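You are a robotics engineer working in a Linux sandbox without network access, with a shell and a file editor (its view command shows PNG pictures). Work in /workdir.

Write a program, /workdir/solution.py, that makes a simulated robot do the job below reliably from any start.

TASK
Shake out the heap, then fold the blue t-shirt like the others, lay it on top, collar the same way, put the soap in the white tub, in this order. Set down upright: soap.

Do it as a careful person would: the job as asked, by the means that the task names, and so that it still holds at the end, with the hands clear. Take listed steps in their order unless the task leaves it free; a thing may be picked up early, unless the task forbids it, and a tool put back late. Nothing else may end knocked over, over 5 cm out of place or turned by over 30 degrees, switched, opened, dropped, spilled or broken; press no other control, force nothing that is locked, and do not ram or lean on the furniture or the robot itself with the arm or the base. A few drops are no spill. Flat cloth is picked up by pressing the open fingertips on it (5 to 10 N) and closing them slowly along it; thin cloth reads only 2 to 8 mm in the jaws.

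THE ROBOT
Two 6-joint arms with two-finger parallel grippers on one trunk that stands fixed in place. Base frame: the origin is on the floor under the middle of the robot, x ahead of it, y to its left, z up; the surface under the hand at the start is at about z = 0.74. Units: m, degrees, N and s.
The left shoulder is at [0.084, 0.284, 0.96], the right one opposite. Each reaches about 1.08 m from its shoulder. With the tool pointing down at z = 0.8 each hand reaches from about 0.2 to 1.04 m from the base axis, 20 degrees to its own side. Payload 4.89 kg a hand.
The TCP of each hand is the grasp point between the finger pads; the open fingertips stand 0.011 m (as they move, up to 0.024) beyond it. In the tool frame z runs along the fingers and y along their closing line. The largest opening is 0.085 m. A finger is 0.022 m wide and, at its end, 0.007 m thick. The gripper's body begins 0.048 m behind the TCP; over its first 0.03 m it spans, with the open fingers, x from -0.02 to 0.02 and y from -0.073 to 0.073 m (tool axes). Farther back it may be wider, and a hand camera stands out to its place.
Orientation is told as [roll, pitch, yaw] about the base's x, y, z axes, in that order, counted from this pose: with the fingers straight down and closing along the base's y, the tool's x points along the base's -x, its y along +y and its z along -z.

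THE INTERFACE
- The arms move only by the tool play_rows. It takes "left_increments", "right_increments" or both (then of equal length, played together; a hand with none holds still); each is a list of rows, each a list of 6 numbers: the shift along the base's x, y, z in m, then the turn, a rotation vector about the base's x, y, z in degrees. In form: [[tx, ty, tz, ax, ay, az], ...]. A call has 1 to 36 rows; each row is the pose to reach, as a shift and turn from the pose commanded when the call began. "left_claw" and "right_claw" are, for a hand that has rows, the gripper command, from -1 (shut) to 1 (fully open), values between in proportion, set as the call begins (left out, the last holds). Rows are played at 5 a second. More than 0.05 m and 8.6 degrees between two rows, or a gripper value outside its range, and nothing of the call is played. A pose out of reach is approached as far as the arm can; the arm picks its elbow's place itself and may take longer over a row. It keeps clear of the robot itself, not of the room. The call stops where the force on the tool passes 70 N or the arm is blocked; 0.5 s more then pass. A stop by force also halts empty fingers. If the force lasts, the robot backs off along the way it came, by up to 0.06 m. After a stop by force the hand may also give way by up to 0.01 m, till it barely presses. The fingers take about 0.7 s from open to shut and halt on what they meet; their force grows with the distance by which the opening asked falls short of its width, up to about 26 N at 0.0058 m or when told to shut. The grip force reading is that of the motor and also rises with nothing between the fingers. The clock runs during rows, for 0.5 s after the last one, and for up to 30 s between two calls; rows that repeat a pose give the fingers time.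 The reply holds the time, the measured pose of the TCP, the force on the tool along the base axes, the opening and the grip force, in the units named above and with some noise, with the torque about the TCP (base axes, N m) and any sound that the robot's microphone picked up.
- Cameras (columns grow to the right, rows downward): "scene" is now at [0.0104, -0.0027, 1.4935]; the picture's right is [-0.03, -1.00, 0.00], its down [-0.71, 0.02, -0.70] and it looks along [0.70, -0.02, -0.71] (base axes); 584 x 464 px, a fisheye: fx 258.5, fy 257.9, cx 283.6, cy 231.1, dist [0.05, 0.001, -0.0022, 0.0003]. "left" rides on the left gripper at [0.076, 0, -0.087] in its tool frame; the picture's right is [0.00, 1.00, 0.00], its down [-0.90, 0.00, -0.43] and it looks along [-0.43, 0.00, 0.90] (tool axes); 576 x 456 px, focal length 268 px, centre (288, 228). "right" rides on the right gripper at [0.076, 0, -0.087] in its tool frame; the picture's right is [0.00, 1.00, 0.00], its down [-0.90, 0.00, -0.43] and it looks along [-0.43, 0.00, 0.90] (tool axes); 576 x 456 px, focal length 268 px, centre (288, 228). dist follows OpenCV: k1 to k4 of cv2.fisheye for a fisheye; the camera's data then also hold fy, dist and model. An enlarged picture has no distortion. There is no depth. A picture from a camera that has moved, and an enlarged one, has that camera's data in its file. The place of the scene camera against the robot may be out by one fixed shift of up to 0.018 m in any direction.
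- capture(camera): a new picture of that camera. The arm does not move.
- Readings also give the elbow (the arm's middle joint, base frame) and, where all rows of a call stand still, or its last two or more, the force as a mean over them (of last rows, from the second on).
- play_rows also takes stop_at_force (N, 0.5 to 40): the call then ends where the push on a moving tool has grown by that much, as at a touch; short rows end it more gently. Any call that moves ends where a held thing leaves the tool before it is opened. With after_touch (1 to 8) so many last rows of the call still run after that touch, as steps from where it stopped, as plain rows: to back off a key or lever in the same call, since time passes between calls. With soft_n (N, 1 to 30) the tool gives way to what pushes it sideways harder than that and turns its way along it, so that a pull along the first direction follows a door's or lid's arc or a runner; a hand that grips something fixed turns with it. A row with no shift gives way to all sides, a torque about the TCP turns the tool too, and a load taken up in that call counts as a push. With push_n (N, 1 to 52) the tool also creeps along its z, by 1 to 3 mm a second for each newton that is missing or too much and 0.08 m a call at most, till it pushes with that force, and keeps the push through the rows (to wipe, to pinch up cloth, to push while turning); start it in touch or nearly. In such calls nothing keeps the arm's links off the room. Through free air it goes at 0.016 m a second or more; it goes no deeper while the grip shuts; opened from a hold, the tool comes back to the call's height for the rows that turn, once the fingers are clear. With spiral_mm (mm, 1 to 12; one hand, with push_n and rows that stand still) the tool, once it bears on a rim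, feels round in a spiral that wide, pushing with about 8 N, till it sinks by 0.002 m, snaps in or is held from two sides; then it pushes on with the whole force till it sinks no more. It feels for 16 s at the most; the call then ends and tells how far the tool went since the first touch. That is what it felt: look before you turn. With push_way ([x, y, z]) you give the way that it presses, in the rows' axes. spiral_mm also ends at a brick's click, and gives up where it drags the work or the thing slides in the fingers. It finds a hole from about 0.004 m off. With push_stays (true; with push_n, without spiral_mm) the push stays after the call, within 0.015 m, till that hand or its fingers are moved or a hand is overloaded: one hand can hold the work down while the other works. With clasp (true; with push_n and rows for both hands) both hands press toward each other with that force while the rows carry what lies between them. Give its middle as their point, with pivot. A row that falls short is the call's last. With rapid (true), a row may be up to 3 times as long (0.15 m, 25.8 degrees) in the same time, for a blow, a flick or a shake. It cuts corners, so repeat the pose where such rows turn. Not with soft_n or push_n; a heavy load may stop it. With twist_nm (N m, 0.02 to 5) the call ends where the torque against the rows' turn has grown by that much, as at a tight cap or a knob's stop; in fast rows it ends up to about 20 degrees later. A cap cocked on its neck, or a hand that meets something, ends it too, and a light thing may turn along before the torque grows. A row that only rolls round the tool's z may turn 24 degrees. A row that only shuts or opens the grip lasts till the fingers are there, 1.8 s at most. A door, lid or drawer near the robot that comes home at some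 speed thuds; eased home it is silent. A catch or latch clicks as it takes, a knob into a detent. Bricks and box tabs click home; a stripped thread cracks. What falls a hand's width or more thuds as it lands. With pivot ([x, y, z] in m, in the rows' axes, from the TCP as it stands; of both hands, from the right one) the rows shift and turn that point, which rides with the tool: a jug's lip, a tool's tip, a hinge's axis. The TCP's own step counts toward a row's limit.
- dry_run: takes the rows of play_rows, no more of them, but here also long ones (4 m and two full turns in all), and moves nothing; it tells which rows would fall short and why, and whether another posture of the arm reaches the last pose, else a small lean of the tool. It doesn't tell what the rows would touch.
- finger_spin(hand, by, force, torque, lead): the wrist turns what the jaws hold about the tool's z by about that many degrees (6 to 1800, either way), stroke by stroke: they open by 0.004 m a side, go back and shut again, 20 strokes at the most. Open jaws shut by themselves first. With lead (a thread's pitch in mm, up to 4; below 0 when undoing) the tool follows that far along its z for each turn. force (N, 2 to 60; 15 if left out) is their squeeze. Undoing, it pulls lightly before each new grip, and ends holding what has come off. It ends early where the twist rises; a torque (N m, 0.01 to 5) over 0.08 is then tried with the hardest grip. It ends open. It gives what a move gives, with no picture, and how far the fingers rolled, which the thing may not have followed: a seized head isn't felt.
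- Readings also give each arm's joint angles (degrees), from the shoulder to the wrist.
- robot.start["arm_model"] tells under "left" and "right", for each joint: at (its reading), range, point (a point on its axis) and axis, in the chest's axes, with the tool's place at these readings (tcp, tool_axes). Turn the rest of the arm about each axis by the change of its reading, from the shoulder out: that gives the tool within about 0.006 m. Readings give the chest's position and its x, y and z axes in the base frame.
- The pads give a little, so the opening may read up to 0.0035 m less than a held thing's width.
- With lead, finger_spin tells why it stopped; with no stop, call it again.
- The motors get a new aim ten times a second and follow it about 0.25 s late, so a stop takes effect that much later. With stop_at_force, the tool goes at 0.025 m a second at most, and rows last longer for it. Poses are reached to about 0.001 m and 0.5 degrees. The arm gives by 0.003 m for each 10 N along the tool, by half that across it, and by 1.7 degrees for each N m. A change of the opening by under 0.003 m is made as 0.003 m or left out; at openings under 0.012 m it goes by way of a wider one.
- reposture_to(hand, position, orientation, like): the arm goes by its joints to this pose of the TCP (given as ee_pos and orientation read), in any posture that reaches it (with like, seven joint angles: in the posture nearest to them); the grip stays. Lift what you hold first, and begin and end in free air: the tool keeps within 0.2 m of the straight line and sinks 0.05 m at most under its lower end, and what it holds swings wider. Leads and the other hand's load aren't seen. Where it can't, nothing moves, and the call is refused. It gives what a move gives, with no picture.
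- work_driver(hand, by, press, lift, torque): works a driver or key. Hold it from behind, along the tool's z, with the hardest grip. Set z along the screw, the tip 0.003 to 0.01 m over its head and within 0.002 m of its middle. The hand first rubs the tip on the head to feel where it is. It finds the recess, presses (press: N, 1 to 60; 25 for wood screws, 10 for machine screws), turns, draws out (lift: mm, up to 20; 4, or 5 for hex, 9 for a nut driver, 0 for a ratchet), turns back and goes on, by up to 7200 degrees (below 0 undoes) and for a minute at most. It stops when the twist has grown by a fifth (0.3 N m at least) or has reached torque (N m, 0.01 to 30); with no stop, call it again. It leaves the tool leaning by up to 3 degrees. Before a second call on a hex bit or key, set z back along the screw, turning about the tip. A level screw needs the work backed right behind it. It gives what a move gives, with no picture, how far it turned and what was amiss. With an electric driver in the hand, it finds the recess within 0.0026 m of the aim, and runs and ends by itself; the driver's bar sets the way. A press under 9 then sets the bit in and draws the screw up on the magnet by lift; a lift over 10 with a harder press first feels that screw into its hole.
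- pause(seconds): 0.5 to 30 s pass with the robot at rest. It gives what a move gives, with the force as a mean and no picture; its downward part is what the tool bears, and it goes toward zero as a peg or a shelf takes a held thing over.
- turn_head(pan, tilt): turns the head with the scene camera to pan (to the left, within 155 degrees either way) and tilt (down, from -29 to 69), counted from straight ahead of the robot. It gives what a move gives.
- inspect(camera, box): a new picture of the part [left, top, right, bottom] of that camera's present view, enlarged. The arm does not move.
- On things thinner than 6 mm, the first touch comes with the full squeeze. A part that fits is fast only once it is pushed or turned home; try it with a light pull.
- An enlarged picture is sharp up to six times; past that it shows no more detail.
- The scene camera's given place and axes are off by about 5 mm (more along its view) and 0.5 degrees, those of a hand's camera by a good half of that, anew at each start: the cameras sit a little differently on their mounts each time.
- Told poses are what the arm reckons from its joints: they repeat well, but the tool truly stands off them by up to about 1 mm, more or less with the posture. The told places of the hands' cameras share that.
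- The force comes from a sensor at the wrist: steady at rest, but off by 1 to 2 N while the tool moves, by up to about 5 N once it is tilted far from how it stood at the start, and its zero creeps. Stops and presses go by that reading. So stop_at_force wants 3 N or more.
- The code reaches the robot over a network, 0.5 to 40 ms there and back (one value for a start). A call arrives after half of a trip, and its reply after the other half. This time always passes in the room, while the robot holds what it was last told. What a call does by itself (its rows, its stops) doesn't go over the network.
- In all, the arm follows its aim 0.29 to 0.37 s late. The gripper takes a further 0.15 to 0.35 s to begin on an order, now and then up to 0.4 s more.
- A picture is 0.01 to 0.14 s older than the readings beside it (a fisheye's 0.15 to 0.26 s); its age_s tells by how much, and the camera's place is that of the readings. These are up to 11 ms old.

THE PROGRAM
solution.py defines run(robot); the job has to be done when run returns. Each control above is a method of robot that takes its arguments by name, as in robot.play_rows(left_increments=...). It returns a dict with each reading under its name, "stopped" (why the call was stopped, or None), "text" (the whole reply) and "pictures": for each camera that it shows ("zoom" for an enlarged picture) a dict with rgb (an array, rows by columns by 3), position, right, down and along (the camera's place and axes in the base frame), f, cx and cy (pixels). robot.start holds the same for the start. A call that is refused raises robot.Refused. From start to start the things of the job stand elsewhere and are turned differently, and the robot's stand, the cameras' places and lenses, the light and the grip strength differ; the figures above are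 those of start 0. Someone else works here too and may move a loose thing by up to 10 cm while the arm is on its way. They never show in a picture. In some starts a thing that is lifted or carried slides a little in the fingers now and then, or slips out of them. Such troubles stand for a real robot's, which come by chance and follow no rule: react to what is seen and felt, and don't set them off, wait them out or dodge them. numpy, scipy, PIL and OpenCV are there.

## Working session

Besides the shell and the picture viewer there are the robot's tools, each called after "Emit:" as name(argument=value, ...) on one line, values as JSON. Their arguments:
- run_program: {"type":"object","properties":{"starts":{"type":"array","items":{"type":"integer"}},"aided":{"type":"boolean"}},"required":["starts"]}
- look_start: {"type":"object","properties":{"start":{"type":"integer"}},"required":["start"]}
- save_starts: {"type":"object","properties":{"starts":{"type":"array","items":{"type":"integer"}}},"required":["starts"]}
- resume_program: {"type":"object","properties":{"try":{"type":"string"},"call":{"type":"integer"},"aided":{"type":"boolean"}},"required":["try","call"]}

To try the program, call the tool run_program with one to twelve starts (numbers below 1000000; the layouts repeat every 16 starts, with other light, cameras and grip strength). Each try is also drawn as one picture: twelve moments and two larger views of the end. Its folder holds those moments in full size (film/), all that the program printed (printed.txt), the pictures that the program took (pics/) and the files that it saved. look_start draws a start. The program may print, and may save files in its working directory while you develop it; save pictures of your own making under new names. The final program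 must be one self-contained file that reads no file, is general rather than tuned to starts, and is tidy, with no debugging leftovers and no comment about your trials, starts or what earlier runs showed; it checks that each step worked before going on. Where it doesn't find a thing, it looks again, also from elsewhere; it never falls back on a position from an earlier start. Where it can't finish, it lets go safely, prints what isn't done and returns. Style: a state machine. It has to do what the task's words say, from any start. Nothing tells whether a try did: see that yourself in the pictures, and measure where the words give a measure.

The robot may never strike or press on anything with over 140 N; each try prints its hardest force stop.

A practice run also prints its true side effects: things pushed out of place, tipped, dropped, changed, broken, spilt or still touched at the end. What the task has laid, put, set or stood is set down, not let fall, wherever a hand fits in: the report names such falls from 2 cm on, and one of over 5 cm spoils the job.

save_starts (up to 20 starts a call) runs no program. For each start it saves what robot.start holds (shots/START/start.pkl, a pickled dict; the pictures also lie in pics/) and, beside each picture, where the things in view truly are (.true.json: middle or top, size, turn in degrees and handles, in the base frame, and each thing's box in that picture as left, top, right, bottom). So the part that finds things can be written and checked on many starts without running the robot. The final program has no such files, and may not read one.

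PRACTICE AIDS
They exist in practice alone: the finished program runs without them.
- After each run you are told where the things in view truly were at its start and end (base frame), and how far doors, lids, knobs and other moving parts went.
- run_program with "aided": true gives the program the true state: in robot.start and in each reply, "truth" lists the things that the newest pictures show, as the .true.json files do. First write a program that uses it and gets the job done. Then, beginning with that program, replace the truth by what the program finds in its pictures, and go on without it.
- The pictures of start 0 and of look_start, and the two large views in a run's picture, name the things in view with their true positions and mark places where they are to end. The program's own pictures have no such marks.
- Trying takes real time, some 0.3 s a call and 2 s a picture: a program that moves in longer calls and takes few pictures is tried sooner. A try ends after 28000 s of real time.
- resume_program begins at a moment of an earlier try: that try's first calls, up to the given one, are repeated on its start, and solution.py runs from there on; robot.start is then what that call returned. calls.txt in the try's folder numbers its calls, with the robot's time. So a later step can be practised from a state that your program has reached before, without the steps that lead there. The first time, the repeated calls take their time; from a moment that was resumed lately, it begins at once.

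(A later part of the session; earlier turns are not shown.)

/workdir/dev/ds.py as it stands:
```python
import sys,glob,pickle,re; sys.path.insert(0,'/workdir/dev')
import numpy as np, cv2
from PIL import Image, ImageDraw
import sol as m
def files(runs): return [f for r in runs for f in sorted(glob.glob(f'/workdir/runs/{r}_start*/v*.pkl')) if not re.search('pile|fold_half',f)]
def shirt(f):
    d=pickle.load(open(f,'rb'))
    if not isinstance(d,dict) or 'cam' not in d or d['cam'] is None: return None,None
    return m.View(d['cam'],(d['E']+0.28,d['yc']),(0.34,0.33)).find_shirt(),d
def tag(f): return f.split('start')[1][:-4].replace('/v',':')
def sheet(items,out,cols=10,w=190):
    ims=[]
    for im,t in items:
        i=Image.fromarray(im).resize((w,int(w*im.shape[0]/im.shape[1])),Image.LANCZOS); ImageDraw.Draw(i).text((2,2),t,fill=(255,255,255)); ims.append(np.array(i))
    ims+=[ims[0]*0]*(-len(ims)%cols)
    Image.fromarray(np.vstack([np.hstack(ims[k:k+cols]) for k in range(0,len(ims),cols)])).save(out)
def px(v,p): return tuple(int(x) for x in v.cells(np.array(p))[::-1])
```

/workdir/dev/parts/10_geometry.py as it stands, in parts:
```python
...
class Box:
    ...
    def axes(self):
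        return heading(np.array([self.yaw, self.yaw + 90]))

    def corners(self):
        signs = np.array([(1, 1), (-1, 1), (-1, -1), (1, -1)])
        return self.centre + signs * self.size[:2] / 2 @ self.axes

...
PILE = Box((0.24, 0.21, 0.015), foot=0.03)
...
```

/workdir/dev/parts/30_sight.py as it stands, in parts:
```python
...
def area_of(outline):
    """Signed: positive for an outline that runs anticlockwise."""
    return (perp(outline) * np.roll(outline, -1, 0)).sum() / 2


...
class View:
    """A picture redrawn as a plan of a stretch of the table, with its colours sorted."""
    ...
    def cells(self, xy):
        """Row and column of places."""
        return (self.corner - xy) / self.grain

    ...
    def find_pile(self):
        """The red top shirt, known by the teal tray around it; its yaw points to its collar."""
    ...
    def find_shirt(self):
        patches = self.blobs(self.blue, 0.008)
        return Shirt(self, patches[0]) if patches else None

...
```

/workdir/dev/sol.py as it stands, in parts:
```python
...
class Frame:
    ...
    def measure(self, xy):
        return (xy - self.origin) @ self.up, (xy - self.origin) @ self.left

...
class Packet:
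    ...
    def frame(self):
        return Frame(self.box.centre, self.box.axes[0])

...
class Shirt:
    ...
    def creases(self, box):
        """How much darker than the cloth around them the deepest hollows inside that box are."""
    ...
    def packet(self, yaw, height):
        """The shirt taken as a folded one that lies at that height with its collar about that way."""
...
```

Emit:
run_program(starts=[1000,1001,1002,1003,1004,1005,1006,1007,1008,1009,1010,1011], aided=false)

```text
start 1000: the program ran to its end; ended at 402 s after 201 calls; force stops 0; side effects: none; picture: runs/049_start1000/film.png
truly, at the start (base frame, m): blue t-shirt middle [0.597, 0.01, 0.775], its own corners (two of the hem, then the upper outer ends) [[0.678, 0.005, 0.742], [0.602, -0.013, 0.741], [0.58, 0.108, 0.741], [0.658, -0.063, 0.743]], the middle of its top edge [0.506, 0.063, 0.741], 17% lying open; soap middle [0.788, 0.378, 0.772], turned 100.0 degrees; wash tub top [0.539, -0.346, 0.744], turned -88.0 degrees; white tub middle [0.539, -0.346, 0.777], turned -88.0 degrees; folded red t-shirt middle [0.528, 0.426, 0.775], turned -97.0 degrees; folded white t-shirt middle [0.534, 0.421, 0.754], turned -98.0 degrees; t-shirt tray middle [0.532, 0.426, 0.746], turned -98.0 degrees; small dish middle [0.788, 0.378, 0.745], turned 105.0 degrees
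truly, at the end (base frame, m): blue t-shirt middle [0.526, 0.43, 0.798], its own corners (two of the hem, then the upper outer ends) [[0.648, 0.455, 0.789], [0.628, 0.355, 0.8], [0.501, 0.349, 0.794], [0.549, 0.509, 0.807]], the middle of its top edge [0.639, 0.409, 0.791], 27% lying open; soap middle [0.538, -0.348, 0.772], turned 100.0 degrees; wash tub top [0.539, -0.346, 0.744], turned -88.0 degrees; green shorts middle [0.527, 0.867, 0.777], its own corners (two of the hem, then the upper outer ends) [[0.475, 0.876, 0.745], [0.48, 0.759, 0.745], [0.588, 0.744, 0.747], [0.615, 0.894, 0.747]], the middle of its top edge [0.543, 0.789, 0.745], 18% lying open; red tub middle [0.526, 0.858, 0.777], turned -90.0 degrees
Action 1: draw
spread: a move ended early: stopped in row 4 (left hand): the held thing left the tool; the commanded pose is now the measured one
Action 2: open
Action 3: open
Action 4: open
Action 5: draw
Action 6: open
Action 7: side
Action 8: shoulders
Action 9: hem
Action 10: smooth
Action 11: fold_side
Action 12: fold_side
Action 13: fold_half
Action 14: stack
Action 15: move_soap

start 1001: the program ran to its end; ended at 878 s after 431 calls; force stops 0; side effects: none; picture: runs/049_start1001/film.png
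truly, at the start (base frame, m): blue t-shirt middle [0.697, 0.06, 0.775], its own corners (two of the hem, then the upper outer ends) [[0.778, 0.056, 0.742], [0.702, 0.037, 0.741], [0.68, 0.158, 0.741], [0.758, -0.013, 0.743]], the middle of its top edge [0.606, 0.113, 0.741], 17% lying open; soap middle [0.881, 0.374, 0.772], turned -109.0 degrees; wash tub top [0.604, -0.302, 0.744], turned -81.0 degrees; white tub middle [0.604, -0.302, 0.777], turned -81.0 degrees; folded red t-shirt middle [0.628, 0.426, 0.775], turned -93.0 degrees; folded white t-shirt middle [0.634, 0.425, 0.754], turned -94.0 degrees; t-shirt tray middle [0.632, 0.427, 0.746], turned -94.0 degrees; small dish middle [0.881, 0.374, 0.745], turned -104.0 degrees
truly, at the end (base frame, m): blue t-shirt middle [0.623, 0.43, 0.799], its own corners (two of the hem, then the upper outer ends) [[0.748, 0.475, 0.796], [0.733, 0.39, 0.798], [0.608, 0.351, 0.795], [0.62, 0.515, 0.796]], the middle of its top edge [0.731, 0.426, 0.792], 26% lying open; soap middle [0.595, -0.312, 0.772], turned -108.0 degrees; wash tub top [0.599, -0.307, 0.744], turned -80.0 degrees
Action 1: draw
Action 2: draw
Action 3: open
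Action 4: open
Action 5: shoulders
Action 6: hem
Action 7: shoulders
Action 8: hem
Action 9: shoulders
Action 10: hem
Action 11: smooth
Action 12: shoulders
spread: a move ended early: stopped in row 4 (right hand): the held thing left the tool; the commanded pose is now the measured one
Action 13: hem
Action 14: open
Action 15: draw
Action 16: draw
Action 17: open
Action 18: hem
Action 19: smooth
Action 20: fold_side
Action 21: fold_side
Action 22: fold_half
stack: the cloth cannot be reached where it should be pinched
Action 23: stack
The shirt does not lie neatly on the pile: size, collar to the side, collar off the edge
Action 24: retrieve
Action 25: open
Action 26: open
Action 27: shoulders
Action 28: hem
Action 29: smooth
Action 30: fold_side
Action 31: fold_side
Action 32: fold_half
Action 33: stack
Action 34: move_soap

start 1002: the program ran to its end; ended at 466 s after 230 calls; force stops 0; side effects: none; picture: runs/049_start1002/film.png
truly, at the start (base frame, m): blue t-shirt middle [0.665, 0.13, 0.775], its own corners (two of the hem, then the upper outer ends) [[0.584, 0.135, 0.742], [0.66, 0.153, 0.741], [0.682, 0.032, 0.741], [0.604, 0.203, 0.743]], the middle of its top edge [0.756, 0.077, 0.741], 17% lying open; soap middle [0.817, 0.35, 0.772], turned -65.0 degrees; wash tub top [0.58, -0.301, 0.744], turned -97.0 degrees; white tub middle [0.58, -0.301, 0.777], turned -97.0 degrees; folded red t-shirt middle [0.573, 0.512, 0.775], turned -87.0 degrees; folded white t-shirt middle [0.583, 0.516, 0.754], turned -88.0 degrees; t-shirt tray middle [0.577, 0.513, 0.746], turned -87.0 degrees; small dish middle [0.817, 0.35, 0.745], turned -60.0 degrees
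truly, at the end (base frame, m): blue t-shirt middle [0.567, 0.507, 0.799], its own corners (two of the hem, then the upper outer ends) [[0.676, 0.547, 0.796], [0.677, 0.453, 0.789], [0.578, 0.427, 0.795], [0.533, 0.619, 0.802]], the middle of its top edge [0.681, 0.517, 0.792], 27% lying open; soap middle [0.578, -0.307, 0.772], turned -65.0 degrees; wash tub top [0.581, -0.303, 0.744], turned -97.0 degrees; folded red t-shirt middle [0.573, 0.512, 0.775], turned -87.0 degrees
Action 1: draw
Action 2: open
Action 3: draw
Action 4: open
Action 5: shoulders
Action 6: shoulders
Action 7: hem
Action 8: open
Action 9: hem
Action 10: shoulders
Action 11: hem
Action 12: smooth
Action 13: fold_side
Action 14: fold_side
Action 15: fold_half
Action 16: stack
Action 17: move_soap

start 1003: the program ran to its end; ended at 739 s after 371 calls; force stops 0; side effects: none; picture: runs/049_start1003/film.png
truly, at the start (base frame, m): blue t-shirt middle [0.615, 0.18, 0.775], its own corners (two of the hem, then the upper outer ends) [[0.534, 0.185, 0.742], [0.61, 0.203, 0.741], [0.632, 0.082, 0.741], [0.554, 0.253, 0.743]], the middle of its top edge [0.706, 0.127, 0.741], 17% lying open; soap middle [0.781, 0.559, 0.772], turned 149.0 degrees; wash tub top [0.541, -0.208, 0.744], turned -74.0 degrees; folded red t-shirt middle [0.535, 0.6, 0.775], turned -91.0 degrees; folded white t-shirt middle [0.542, 0.601, 0.754], turned -93.0 degrees; t-shirt tray middle [0.54, 0.601, 0.746], turned -92.0 degrees; white tub middle [0.541, -0.208, 0.777], turned -74.0 degrees; small dish middle [0.781, 0.559, 0.745], turned 154.0 degrees
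truly, at the end (base frame, m): blue t-shirt middle [0.535, 0.591, 0.798], its own corners (two of the hem, then the upper outer ends) [[0.665, 0.631, 0.795], [0.632, 0.547, 0.792], [0.506, 0.533, 0.794], [0.544, 0.652, 0.794]], the middle of its top edge [0.649, 0.591, 0.793], 29% lying open; soap middle [0.541, -0.214, 0.772], turned 149.0 degrees; wash tub top [0.541, -0.208, 0.744], turned -74.0 degrees; folded red t-shirt middle [0.541, 0.59, 0.775], turned -94.0 degrees; folded white t-shirt middle [0.547, 0.588, 0.754], turned -95.0 degrees; t-shirt tray middle [0.54, 0.601, 0.746], turned -92.0 degrees
Action 1: draw
Action 2: open
Action 3: open
Action 4: open
Action 5: shoulders
Action 6: hem
Action 7: smooth
Action 8: fold_side
Action 9: fold_side
Action 10: fold_half
The fold is not neat: sticking out, collar off the edge
Action 11: retrieve
Action 12: draw
Action 13: open
Action 14: open
Action 15: open
Action 16: draw
Action 17: draw
Action 18: open
Action 19: draw
Action 20: draw
Action 21: open
Action 22: shoulders
Action 23: hem
Action 24: smooth
Action 25: fold_side
Action 26: fold_side
Action 27: fold_half
Action 28: stack
Action 29: move_soap

start 1004: the program ran to its end; ended at 342 s after 181 calls; force stops 0; side effects: none; picture: runs/049_start1004/film.png
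truly, at the start (base frame, m): blue t-shirt middle [0.765, 0.131, 0.775], its own corners (two of the hem, then the upper outer ends) [[0.684, 0.135, 0.742], [0.76, 0.153, 0.741], [0.782, 0.032, 0.741], [0.704, 0.203, 0.743]], the middle of its top edge [0.856, 0.078, 0.741], 17% lying open; soap middle [0.901, 0.401, 0.772], turned 85.0 degrees; wash tub top [0.731, -0.301, 0.744], turned -83.0 degrees; folded red t-shirt middle [0.671, 0.564, 0.775], turned -84.0 degrees; white tub middle [0.731, -0.301, 0.777], turned -83.0 degrees; folded white t-shirt middle [0.681, 0.571, 0.754], turned -86.0 degrees; t-shirt tray middle [0.675, 0.565, 0.746], turned -85.0 degrees
truly, at the end (base frame, m): blue t-shirt middle [0.664, 0.561, 0.8], its own corners (two of the hem, then the upper outer ends) [[0.779, 0.63, 0.796], [0.785, 0.504, 0.793], [0.644, 0.448, 0.812], [0.619, 0.592, 0.791]], the middle of its top edge [0.784, 0.59, 0.794], 29% lying open; soap middle [0.73, -0.286, 0.772], turned 86.0 degrees; wash tub top [0.731, -0.301, 0.744], turned -83.0 degrees
Action 1: draw
Action 2: open
Action 3: open
Action 4: side
Action 5: shoulders
Action 6: hem
Action 7: smooth
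Action 8: fold_side
Action 9: fold_side
Action 10: fold_half
Action 11: stack
Action 12: move_soap
Action 13: move_soap

start 1005: the program ran to its end; ended at 330 s after 176 calls; force stops 0; side effects: none; picture: runs/049_start1005/film.png
truly, at the start (base frame, m): blue t-shirt middle [0.697, 0.06, 0.775], its own corners (two of the hem, then the upper outer ends) [[0.778, 0.055, 0.742], [0.702, 0.037, 0.741], [0.68, 0.158, 0.741], [0.758, -0.013, 0.743]], the middle of its top edge [0.606, 0.113, 0.741], 17% lying open; soap middle [0.879, 0.326, 0.772], turned 162.0 degrees; wash tub top [0.658, -0.354, 0.744], turned -84.0 degrees; folded red t-shirt middle [0.615, 0.46, 0.775], turned -90.0 degrees; folded white t-shirt middle [0.621, 0.462, 0.754], turned -91.0 degrees; white tub middle [0.658, -0.354, 0.777], turned -84.0 degrees; t-shirt tray middle [0.619, 0.461, 0.746], turned -90.0 degrees; small dish middle [0.879, 0.326, 0.745], turned 167.0 degrees
truly, at the end (base frame, m): blue t-shirt middle [0.607, 0.463, 0.799], its own corners (two of the hem, then the upper outer ends) [[0.719, 0.522, 0.789], [0.725, 0.403, 0.793], [0.605, 0.423, 0.79], [0.587, 0.531, 0.794]], the middle of its top edge [0.725, 0.47, 0.79], 28% lying open; soap middle [0.647, -0.36, 0.772], turned 163.0 degrees; wash tub top [0.648, -0.354, 0.744], turned -82.0 degrees
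Action 1: draw
Action 2: open
Action 3: open
Action 4: side
Action 5: shoulders
Action 6: hem
Action 7: fold_side
Action 8: fold_side
Action 9: fold_half
Action 10: stack
Action 11: move_soap
Action 12: move_soap

start 1006: the program ran to its end; ended at 661 s after 336 calls; force stops 0; side effects: none; picture: runs/049_start1006/film.png
truly, at the start (base frame, m): blue t-shirt middle [0.765, 0.03, 0.775], its own corners (two of the hem, then the upper outer ends) [[0.684, 0.035, 0.742], [0.76, 0.053, 0.741], [0.782, -0.068, 0.741], [0.704, 0.103, 0.743]], the middle of its top edge [0.856, -0.023, 0.741], 17% lying open; soap middle [0.932, 0.332, 0.772], turned -156.0 degrees; wash tub top [0.68, -0.344, 0.744], turned -73.0 degrees; folded red t-shirt middle [0.666, 0.455, 0.775], turned -93.0 degrees; folded white t-shirt middle [0.673, 0.455, 0.754], turned -94.0 degrees; t-shirt tray middle [0.67, 0.456, 0.746], turned -94.0 degrees; white tub middle [0.68, -0.344, 0.777], turned -73.0 degrees
truly, at the end (base frame, m): blue t-shirt middle [0.664, 0.451, 0.798], its own corners (two of the hem, then the upper outer ends) [[0.782, 0.49, 0.798], [0.755, 0.417, 0.8], [0.683, 0.37, 0.802], [0.658, 0.502, 0.794]], the middle of its top edge [0.778, 0.439, 0.794], 26% lying open; soap middle [0.68, -0.345, 0.772], turned -158.0 degrees; wash tub top [0.68, -0.344, 0.744], turned -73.0 degrees
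Action 1: draw
Action 2: open
Action 3: open
Action 4: open
Action 5: shoulders
Action 6: hem
Action 7: smooth
Action 8: fold_side
Action 9: fold_side
Action 10: fold_half
Action 11: stack
The shirt does not lie neatly on the pile: creases
Action 12: retrieve
Action 13: draw
Action 14: open
Action 15: side
Action 16: open
Action 17: shoulders
Action 18: hem
Action 19: smooth
Action 20: fold_side
Action 21: fold_side
Action 22: fold_half
Action 23: stack
Action 24: move_soap
Action 25: move_soap

start 1007: the program ran to its end; ended at 1322 s after 641 calls; force stops 0; side effects: none; picture: runs/049_start1007/film.png
truly, at the start (base frame, m): blue t-shirt middle [0.747, 0.01, 0.775], its own corners (two of the hem, then the upper outer ends) [[0.828, 0.006, 0.742], [0.752, -0.013, 0.741], [0.73, 0.108, 0.741], [0.808, -0.063, 0.743]], the middle of its top edge [0.656, 0.063, 0.741], 17% lying open; soap middle [0.926, 0.257, 0.772], turned 105.0 degrees; wash tub top [0.689, -0.361, 0.744], turned -88.0 degrees; white tub middle [0.689, -0.361, 0.777], turned -88.0 degrees; folded red t-shirt middle [0.681, 0.445, 0.775], turned -95.0 degrees; folded white t-shirt middle [0.687, 0.442, 0.754], turned -97.0 degrees; t-shirt tray middle [0.685, 0.445, 0.746], turned -96.0 degrees
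truly, at the end (base frame, m): blue t-shirt middle [0.675, 0.442, 0.799], its own corners (two of the hem, then the upper outer ends) [[0.803, 0.476, 0.796], [0.789, 0.394, 0.792], [0.673, 0.351, 0.8], [0.647, 0.546, 0.806]], the middle of its top edge [0.787, 0.436, 0.801], 27% lying open; soap middle [0.687, -0.362, 0.772], turned 105.0 degrees; wash tub top [0.689, -0.361, 0.744], turned -88.0 degrees
Action 1: draw
Action 2: draw
Action 3: open
Action 4: open
Action 5: side
Action 6: draw
Action 7: draw
Action 8: draw
Action 9: open
Action 10: draw
Action 11: open
Action 12: draw
Action 13: open
Action 14: shoulders
Action 15: shoulders
Action 16: shoulders
Action 17: shoulders
Action 18: shoulders
Action 19: shoulders
Action 20: shoulders
Action 21: shoulders
Action 22: shoulders
Action 23: shoulders
Action 24: shoulders
Action 25: draw
Action 26: open
Action 27: open
Action 28: open
Action 29: side
Action 30: open
Action 31: shoulders
Action 32: hem
Action 33: fold_side
Action 34: fold_side
Action 35: fold_side
The sides are not folded evenly.
Action 36: draw
Action 37: draw
Action 38: draw
Action 39: open
Action 40: shoulders
Action 41: hem
Action 42: smooth
Action 43: fold_side
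Action 44: fold_side
Action 45: fold_half
Action 46: stack
Action 47: move_soap
Action 48: move_soap

start 1008: the program ran to its end; ended at 418 s after 212 calls; force stops 0; side effects: none; picture: runs/049_start1008/film.png
truly, at the start (base frame, m): blue t-shirt middle [0.615, 0.13, 0.775], its own corners (two of the hem, then the upper outer ends) [[0.534, 0.135, 0.742], [0.61, 0.153, 0.741], [0.632, 0.032, 0.741], [0.554, 0.203, 0.743]], the middle of its top edge [0.706, 0.077, 0.741], 17% lying open; soap middle [0.763, 0.48, 0.772], turned 121.0 degrees; wash tub top [0.56, -0.245, 0.744], turned -102.0 degrees; folded red t-shirt middle [0.514, 0.503, 0.775], turned -87.0 degrees; folded white t-shirt middle [0.523, 0.508, 0.754], turned -88.0 degrees; t-shirt tray middle [0.518, 0.504, 0.746], turned -87.0 degrees; white tub middle [0.56, -0.245, 0.777], turned -102.0 degrees; small dish middle [0.763, 0.48, 0.745], turned 126.0 degrees
truly, at the end (base frame, m): blue t-shirt middle [0.5, 0.502, 0.8], its own corners (two of the hem, then the upper outer ends) [[0.625, 0.552, 0.79], [0.623, 0.415, 0.794], [0.453, 0.41, 0.795], [0.45, 0.609, 0.805]], the middle of its top edge [0.625, 0.502, 0.791], 28% lying open; soap middle [0.555, -0.249, 0.772], turned 120.0 degrees; wash tub top [0.561, -0.246, 0.744], turned -103.0 degrees; folded red t-shirt middle [0.514, 0.503, 0.775], turned -87.0 degrees
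Action 1: draw
Action 2: open
Action 3: open
Action 4: open
Action 5: draw
Action 6: draw
Action 7: open
Action 8: hem
Action 9: shoulders
Action 10: hem
Action 11: fold_side
Action 12: fold_side
Action 13: fold_half
Action 14: stack
Action 15: move_soap

start 1009: the program ran to its end; ended at 283 s after 147 calls; force stops 0; side effects: none; picture: runs/049_start1009/film.png
truly, at the start (base frame, m): blue t-shirt middle [0.597, 0.06, 0.775], its own corners (two of the hem, then the upper outer ends) [[0.678, 0.055, 0.742], [0.602, 0.037, 0.741], [0.58, 0.158, 0.741], [0.658, -0.013, 0.743]], the middle of its top edge [0.506, 0.113, 0.741], 17% lying open; soap middle [0.771, 0.432, 0.772], turned 93.0 degrees; wash tub top [0.531, -0.328, 0.744], turned -110.0 degrees; white tub middle [0.531, -0.328, 0.777], turned -110.0 degrees; folded red t-shirt middle [0.542, 0.426, 0.775], turned -85.0 degrees; folded white t-shirt middle [0.552, 0.432, 0.754], turned -87.0 degrees; t-shirt tray middle [0.546, 0.427, 0.746], turned -86.0 degrees; small dish middle [0.771, 0.432, 0.745], turned 98.0 degrees
truly, at the end (base frame, m): blue t-shirt middle [0.541, 0.424, 0.799], its own corners (two of the hem, then the upper outer ends) [[0.64, 0.48, 0.794], [0.652, 0.342, 0.791], [0.528, 0.328, 0.797], [0.544, 0.473, 0.801]], the middle of its top edge [0.655, 0.43, 0.79], 28% lying open; soap middle [0.529, -0.332, 0.772], turned 94.0 degrees; wash tub top [0.531, -0.33, 0.744], turned -110.0 degrees; green shorts middle [0.527, 0.917, 0.777], its own corners (two of the hem, then the upper outer ends) [[0.475, 0.926, 0.745], [0.48, 0.809, 0.745], [0.588, 0.794, 0.747], [0.615, 0.944, 0.747]], the middle of its top edge [0.543, 0.839, 0.745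], 18% lying open
Action 1: draw
Action 2: open
Action 3: open
Action 4: shoulders
Action 5: hem
Action 6: fold_side
Action 7: fold_side
Action 8: fold_half
Action 9: stack
Action 10: move_soap

start 1010: the program ran to its end; ended at 751 s after 388 calls; force stops 0; side effects: none; picture: runs/049_start1010/film.png
truly, at the start (base frame, m): blue t-shirt middle [0.697, 0.01, 0.775], its own corners (two of the hem, then the upper outer ends) [[0.778, 0.005, 0.742], [0.702, -0.013, 0.741], [0.68, 0.108, 0.741], [0.758, -0.063, 0.743]], the middle of its top edge [0.606, 0.063, 0.741], 17% lying open; soap middle [0.881, 0.311, 0.772], turned -59.0 degrees; wash tub top [0.641, -0.374, 0.744], turned -101.0 degrees; white tub middle [0.641, -0.374, 0.777], turned -101.0 degrees; folded red t-shirt middle [0.632, 0.371, 0.775], turned -84.0 degrees; green shorts middle [0.627, 0.867, 0.777], its own corners (two of the hem, then the upper outer ends) [[0.575, 0.876, 0.745], [0.58, 0.759, 0.745], [0.688, 0.744, 0.747], [0.715, 0.894, 0.747]], the middle of its top edge [0.643, 0.789, 0.745], 18% lying open
truly, at the end (base frame, m): blue t-shirt middle [0.626, 0.371, 0.798], its own corners (two of the hem, then the upper outer ends) [[0.731, 0.441, 0.79], [0.749, 0.309, 0.79], [0.625, 0.282, 0.802], [0.58, 0.48, 0.792]], the middle of its top edge [0.744, 0.389, 0.79], 29% lying open; soap middle [0.64, -0.39, 0.772], turned -59.0 degrees; wash tub top [0.641, -0.379, 0.744], turned -102.0 degrees; green shorts middle [0.627, 0.867, 0.777], its own corners (two of the hem, then the upper outer ends) [[0.575, 0.876, 0.745], [0.58, 0.759, 0.745], [0.688, 0.744, 0.747], [0.715, 0.894, 0.747]], the middle of its top edge [0.643, 0.789, 0.745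], 18% lying open
Action 1: draw
Action 2: draw
Action 3: open
spread: a hand does not hold the cloth
Action 4: shoulders
Action 5: draw
Action 6: open
Action 7: open
Action 8: open
Action 9: hem
Action 10: open
Action 11: hem
Action 12: smooth
Action 13: fold_side
Action 14: fold_side
Action 15: fold_half
Action 16: stack
The shirt does not lie neatly on the pile: size
Action 17: retrieve
Action 18: open
Action 19: shoulders
Action 20: open
Action 21: shoulders
Action 22: hem
Action 23: smooth
Action 24: fold_side
Action 25: fold_side
Action 26: fold_half
Action 27: stack
Action 28: move_soap
Action 29: move_soap

start 1011: the program ran to its end; ended at 286 s after 151 calls; force stops 0; side effects: none; picture: runs/049_start1011/film.png
truly, at the start (base frame, m): blue t-shirt middle [0.747, 0.11, 0.775], its own corners (two of the hem, then the upper outer ends) [[0.828, 0.105, 0.742], [0.752, 0.087, 0.741], [0.73, 0.208, 0.741], [0.808, 0.037, 0.743]], the middle of its top edge [0.656, 0.163, 0.741], 17% lying open; soap middle [0.932, 0.432, 0.772], turned 0.0 degrees; wash tub top [0.748, -0.309, 0.744], turned -84.0 degrees; folded red t-shirt middle [0.682, 0.527, 0.775], turned -91.0 degrees; folded white t-shirt middle [0.689, 0.528, 0.754], turned -93.0 degrees; t-shirt tray middle [0.686, 0.528, 0.746], turned -92.0 degrees; white tub middle [0.748, -0.309, 0.777], turned -84.0 degrees; small dish middle [0.932, 0.432, 0.745], turned 5.0 degrees
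truly, at the end (base frame, m): blue t-shirt middle [0.676, 0.537, 0.799], its own corners (two of the hem, then the upper outer ends) [[0.806, 0.59, 0.803], [0.777, 0.496, 0.797], [0.693, 0.497, 0.798], [0.653, 0.622, 0.794]], the middle of its top edge [0.784, 0.533, 0.793], 28% lying open; soap middle [0.752, -0.312, 0.772], turned 1.0 degrees; wash tub top [0.748, -0.309, 0.744], turned -84.0 degrees
Action 1: draw
Action 2: open
Action 3: side
Action 4: hem
Action 5: fold_side
Action 6: fold_side
Action 7: fold_half
Action 8: stack
Action 9: move_soap
Action 10: move_soap
```

```bash
cd /workdir/runs; ls 049_start1000 049_start1000/film; ls 049_start1000/pics | tail -24 | tr '\n' ' '; cat 049_start1000/pics/$(ls 049_start1000/pics | grep zoom.json | tail -1); tail -30 049_start1000/calls.txt | tr '\n' ';'
```

```text
049_start1000:
calls.txt
film
film.png
pics
printed.txt
solution.py

049_start1000/film:
00_0s.png
01_26s.png
02_49s.png
03_77s.png
04_101s.png
05_121s.png
06_155s.png
07_185s.png
08_232s.png
09_293s.png
10_326s.png
11_402s.png
198_right.json 198_right.png 199_left.json 199_left.png 200_zoom.json 200_zoom.png 202_left.json 202_left.png 203_zoom.json 203_zoom.png 215_left.json 215_left.png 216_zoom.json 216_zoom.png 218_right.json 218_right.png 220_left.json 220_left.png 222_left.json 222_left.png 234_right.json 234_right.png 236_right.json 236_right.png {"position": [0.5586, 0.4831, 1.312], "right": [1.0, -0.0014, 0.0034], "down": [-0.0027, -0.9033, 0.4289], "along": [0.0025, -0.4289, -0.9033], "f": 504.1, "cx": 331.3, "cy": 429.6, "age_s": 0.041}172 344.3 s play_rows;173 347.1 s play_rows;174 350.3 s play_rows;175 355.4 s play_rows;176 356.3 s play_rows;177 358.3 s play_rows;178 359.8 s play_rows;179 363.1 s play_rows;180 363.2 s capture;181 363.2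 s inspect;182 365.4 s play_rows;183 365.4 s capture;184 367.7 s play_rows;185 367.7 s capture;186 370.4 s play_rows;187 370.4 s capture;188 371.6 s play_rows;189 374.6 s play_rows;190 376.2 s play_rows;191 379.8 s play_rows;192 384.8 s play_rows;193 389.2 s play_rows;194 390.8 s play_rows;195 392.3 s play_rows;196 394.0 s play_rows;197 398.1 s play_rows;198 398.1 s capture;199 399.9 s play_rows;200 399.9 s capture;201 402.2 s play_rows;
```

View /workdir/runs/049_start1004/film.png

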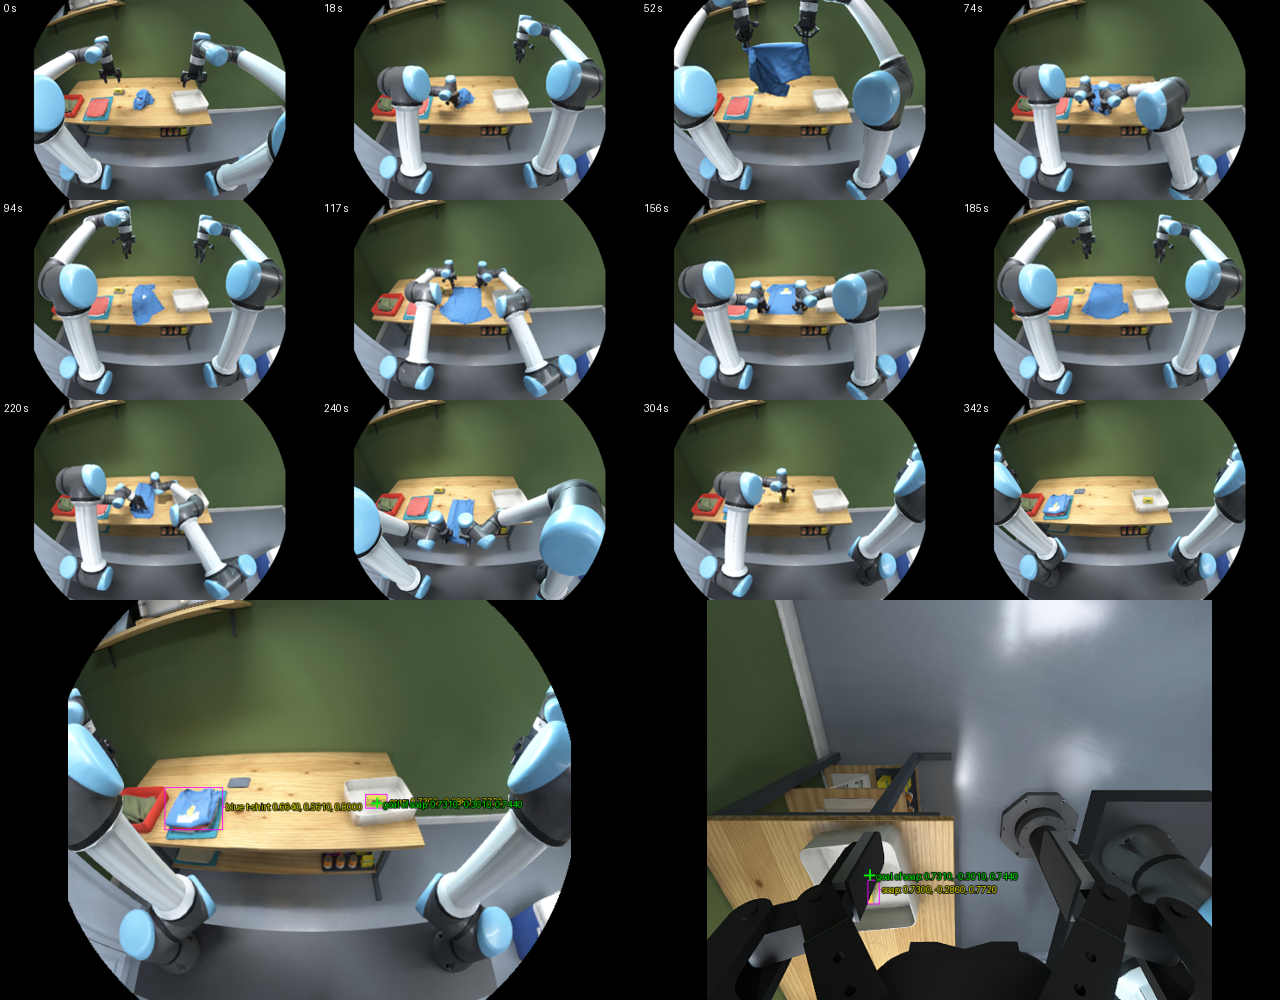

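```bash
cd /workdir/dev; cat > judge.py <<'E'
from ds import *
import json
def load(f):
    d=json.load(open(f[:-4]+'.json')); d['rgb']=np.array(Image.open(f).convert('RGB')); return d
def aim(p,h=0.03):
    H,W=p['rgb'].shape[:2]; ray=np.array(p['along'])+np.array(p['right'])*(W/2-p['cx'])/p['f']+np.array(p['down'])*(H/2-p['cy'])/p['f']
    return (np.array(p['position'])+ray*(0.74+h-p['position'][2])/ray[2])[:2]
if __name__=='__main__':
    items=[]
    for d in sorted(glob.glob(f'/workdir/runs/{sys.argv[1]}_start*')):
        zs=sorted(glob.glob(d+'/pics/*_zoom.png'),key=lambda f:int(f.split('/')[-1].split('_')[0]))
        last=load(zs[-1]); c=aim(last)
        pile=next(filter(None,(m.View(load(z),c,(0.25,0.25),m.PILE.foot,0.001).find_pile() for z in zs[-2::-1])))
        v=m.View(last,pile.centre,(0.2,0.2),pile.top+0.006,0.001); s=v.find_shirt(); p=s.packet(pile.yaw,v.height)
        up,left=p.frame.measure(p.sun)
        print(d[-4:],'pile',pile.centre.round(3),np.round(pile.size[:2],3),'shirt',np.round(p.box.size[:2],3),'corner off %.3f'%np.abs((p.box.corners()-pile.corners())@pile.axes.T).max(),'turn %.1f'%(p.box.yaw-pile.yaw),'out %.3f fill %.2f sun %.3f %.3f crease %.3f'%(p.sticks_out,m.area_of(p.outline)/np.prod(p.box.size[:2]),p.box.size[0]/2-up,left,s.creases(p.box)))
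        im=v.rgb.copy(); cv2.polylines(im,[np.round(v.cells(pile.corners())[:,::-1]).astype(np.int32)],True,(255,255,255),1)
        items.append((im,d[-4:]))
    sheet(items,'/workdir/dev/v/a.png',4,470)
E
python3 judge.py 049
```

```text
1000 pile [0.528 0.426] [0.234 0.211] shirt [0.232 0.209] corner off 0.004 turn 0.1 out 0.007 fill 0.99 sun 0.142 0.003 crease 0.068
1001 pile [0.624 0.435] [0.233 0.21 ] shirt [0.231 0.204] corner off 0.005 turn 0.2 out 0.005 fill 0.99 sun 0.143 -0.005 crease 0.094
1002 pile [0.569 0.51 ] [0.233 0.21 ] shirt [0.229 0.211] corner off 0.005 turn -0.4 out 0.010 fill 0.99 sun 0.146 0.003 crease 0.061
1003 pile [0.529 0.602] [0.233 0.21 ] shirt [0.236 0.222] corner off 0.018 turn -1.1 out 0.005 fill 0.97 sun 0.151 0.001 crease 0.085
1004 pile [0.67  0.566] [0.233 0.21 ] shirt [0.229 0.228] corner off 0.012 turn -1.3 out 0.006 fill 0.98 sun 0.148 -0.003 crease 0.077
1005 pile [0.61 0.46] [0.234 0.21 ] shirt [0.233 0.222] corner off 0.008 turn 1.0 out 0.003 fill 0.97 sun 0.152 0.006 crease 0.073
1006 pile [0.668 0.455] [0.232 0.209] shirt [0.23  0.211] corner off 0.010 turn -2.5 out 0.009 fill 0.98 sun 0.141 -0.001 crease 0.112
1007 pile [0.68  0.443] [0.235 0.212] shirt [0.235 0.212] corner off 0.008 turn 1.7 out 0.006 fill 0.98 sun 0.149 0.004 crease 0.068
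1008 pile [0.507 0.502] [0.233 0.21 ] shirt [0.235 0.217] corner off 0.007 turn -0.6 out 0.003 fill 0.99 sun 0.156 0.001 crease 0.122
1009 pile [0.542 0.421] [0.233 0.21 ] shirt [0.232 0.218] corner off 0.009 turn 0.4 out 0.007 fill 0.98 sun 0.143 -0.001 crease 0.072
1010 pile [0.631 0.369] [0.237 0.214] shirt [0.237 0.232] corner off 0.012 turn 1.1 out 0.008 fill 0.97 sun 0.142 0.004 crease 0.063
1011 pile [0.678 0.532] [0.236 0.213] shirt [0.234 0.225] corner off 0.018 turn -1.7 out 0.008 fill 0.98 sun 0.142 -0.006 crease 0.067
```

View /workdir/dev/v/a.png

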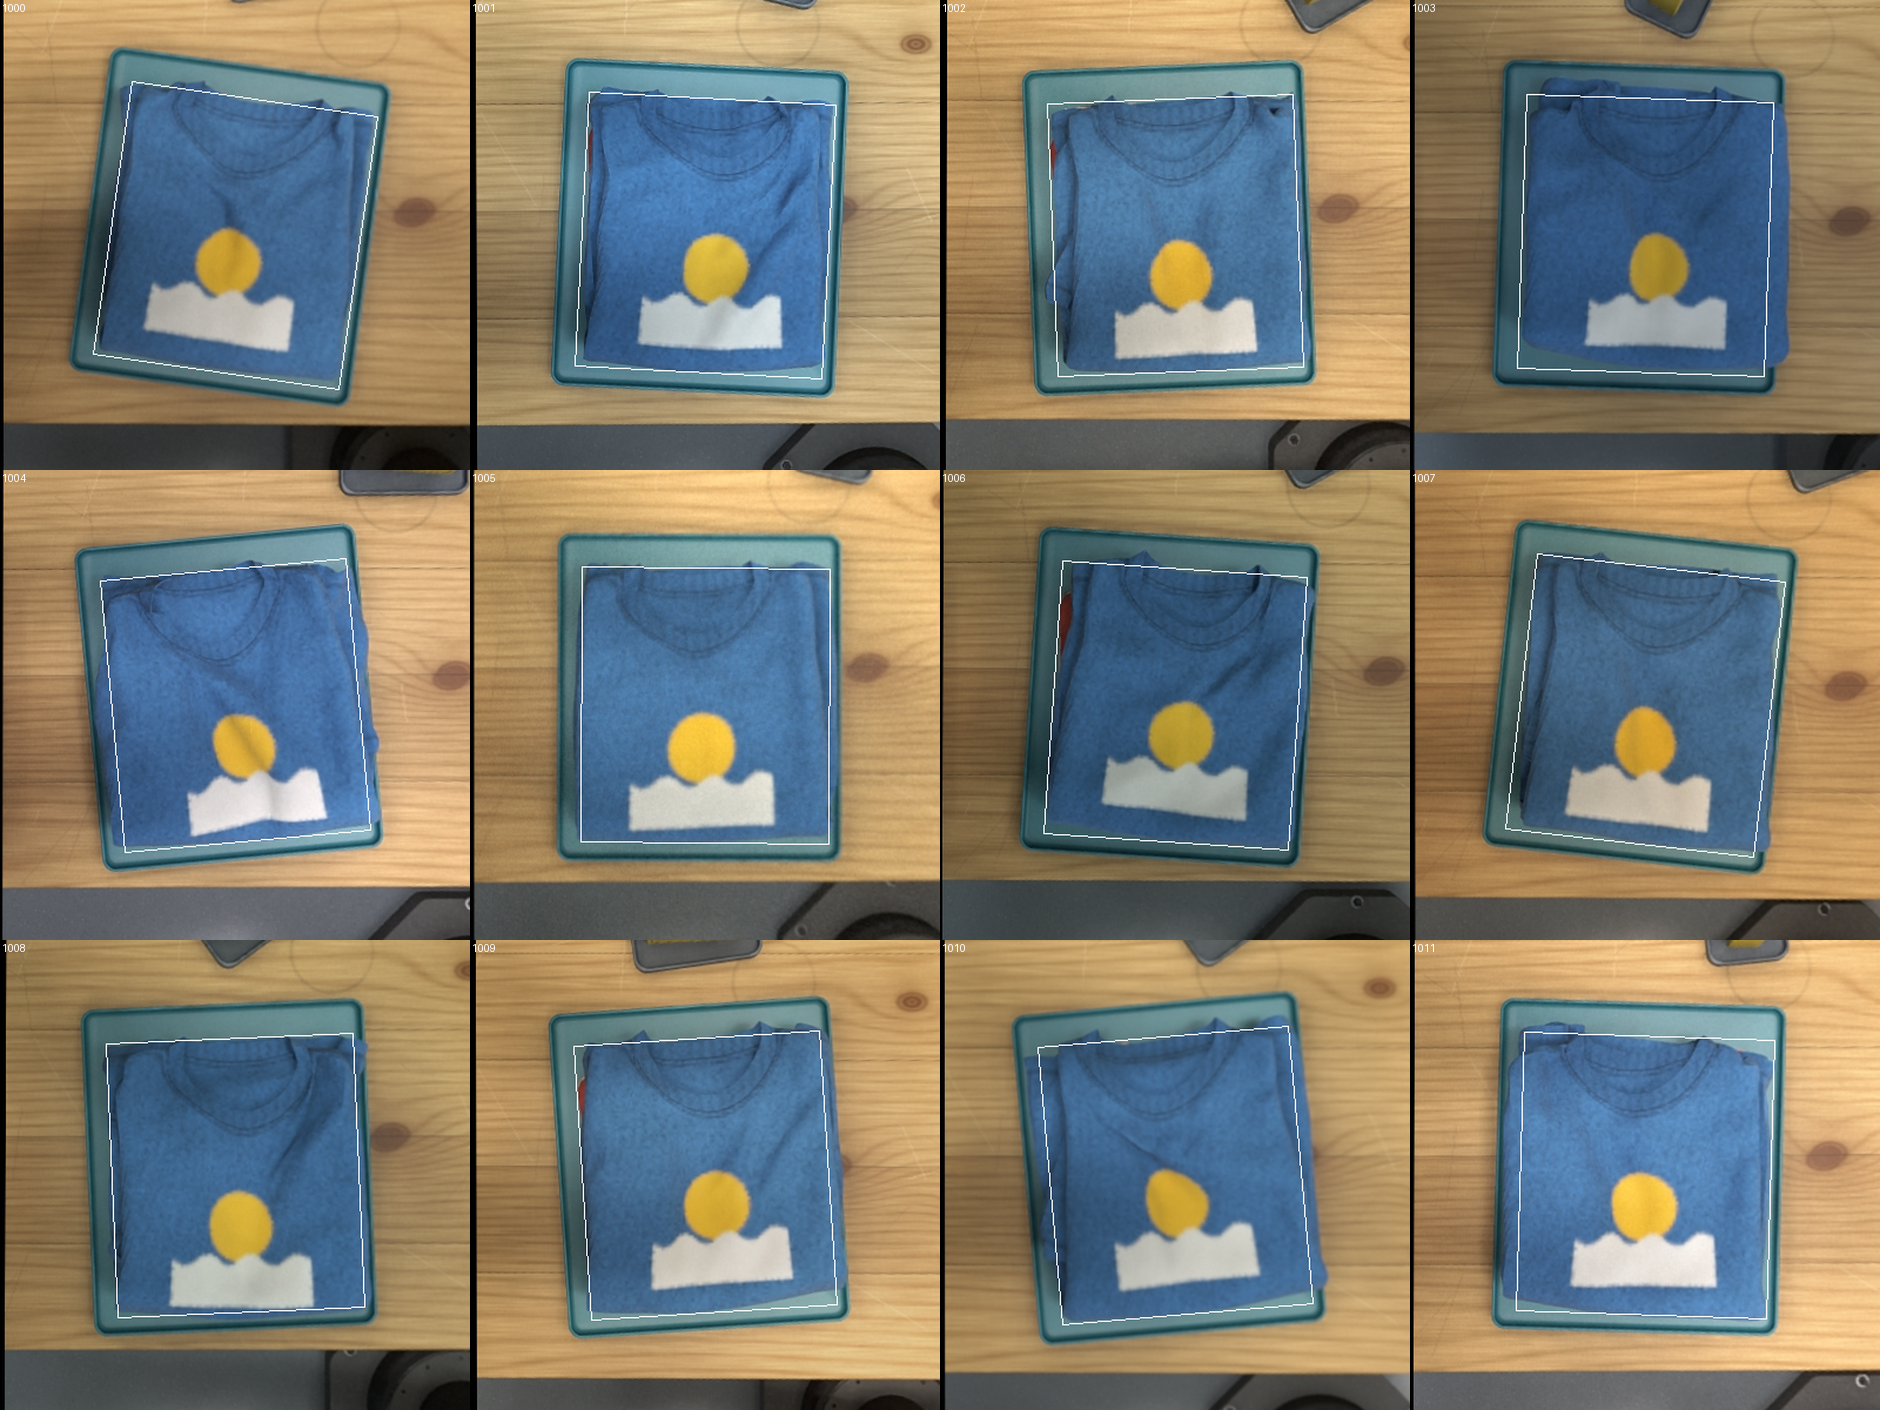

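```bash
cd /workdir/dev; cat > replay.py <<'E'
from judge import *
def looks(d):
    zs=sorted(glob.glob(d+'/pics/*_zoom.png'),key=lambda f:int(f.split('/')[-1].split('_')[0]))
    return [(int(z.split('/')[-1].split('_')[0]),load(z)) for z in zs]
if __name__=='__main__':
    d=f'/workdir/runs/{sys.argv[1]}'; items=[]
    for n,p in looks(d):
        if abs(p['right'][0])<0.5: continue
        c=np.array(p['position'][:2])+[0.07,0]; c=np.array([p['position'][0]+0.08,p['position'][1]-0.146])
        items.append((m.View(p,c,(0.34,0.33)).rgb,str(n)))
    a,b=(int(x) for x in sys.argv[2:4]); sheet(items[a:b],'/workdir/dev/v/'+sys.argv[4]+'.png',8,235)
E
python3 replay.py 049_start1007 0 40 a; python3 replay.py 049_start1001 0 32 b
```

```text
(no output)
```

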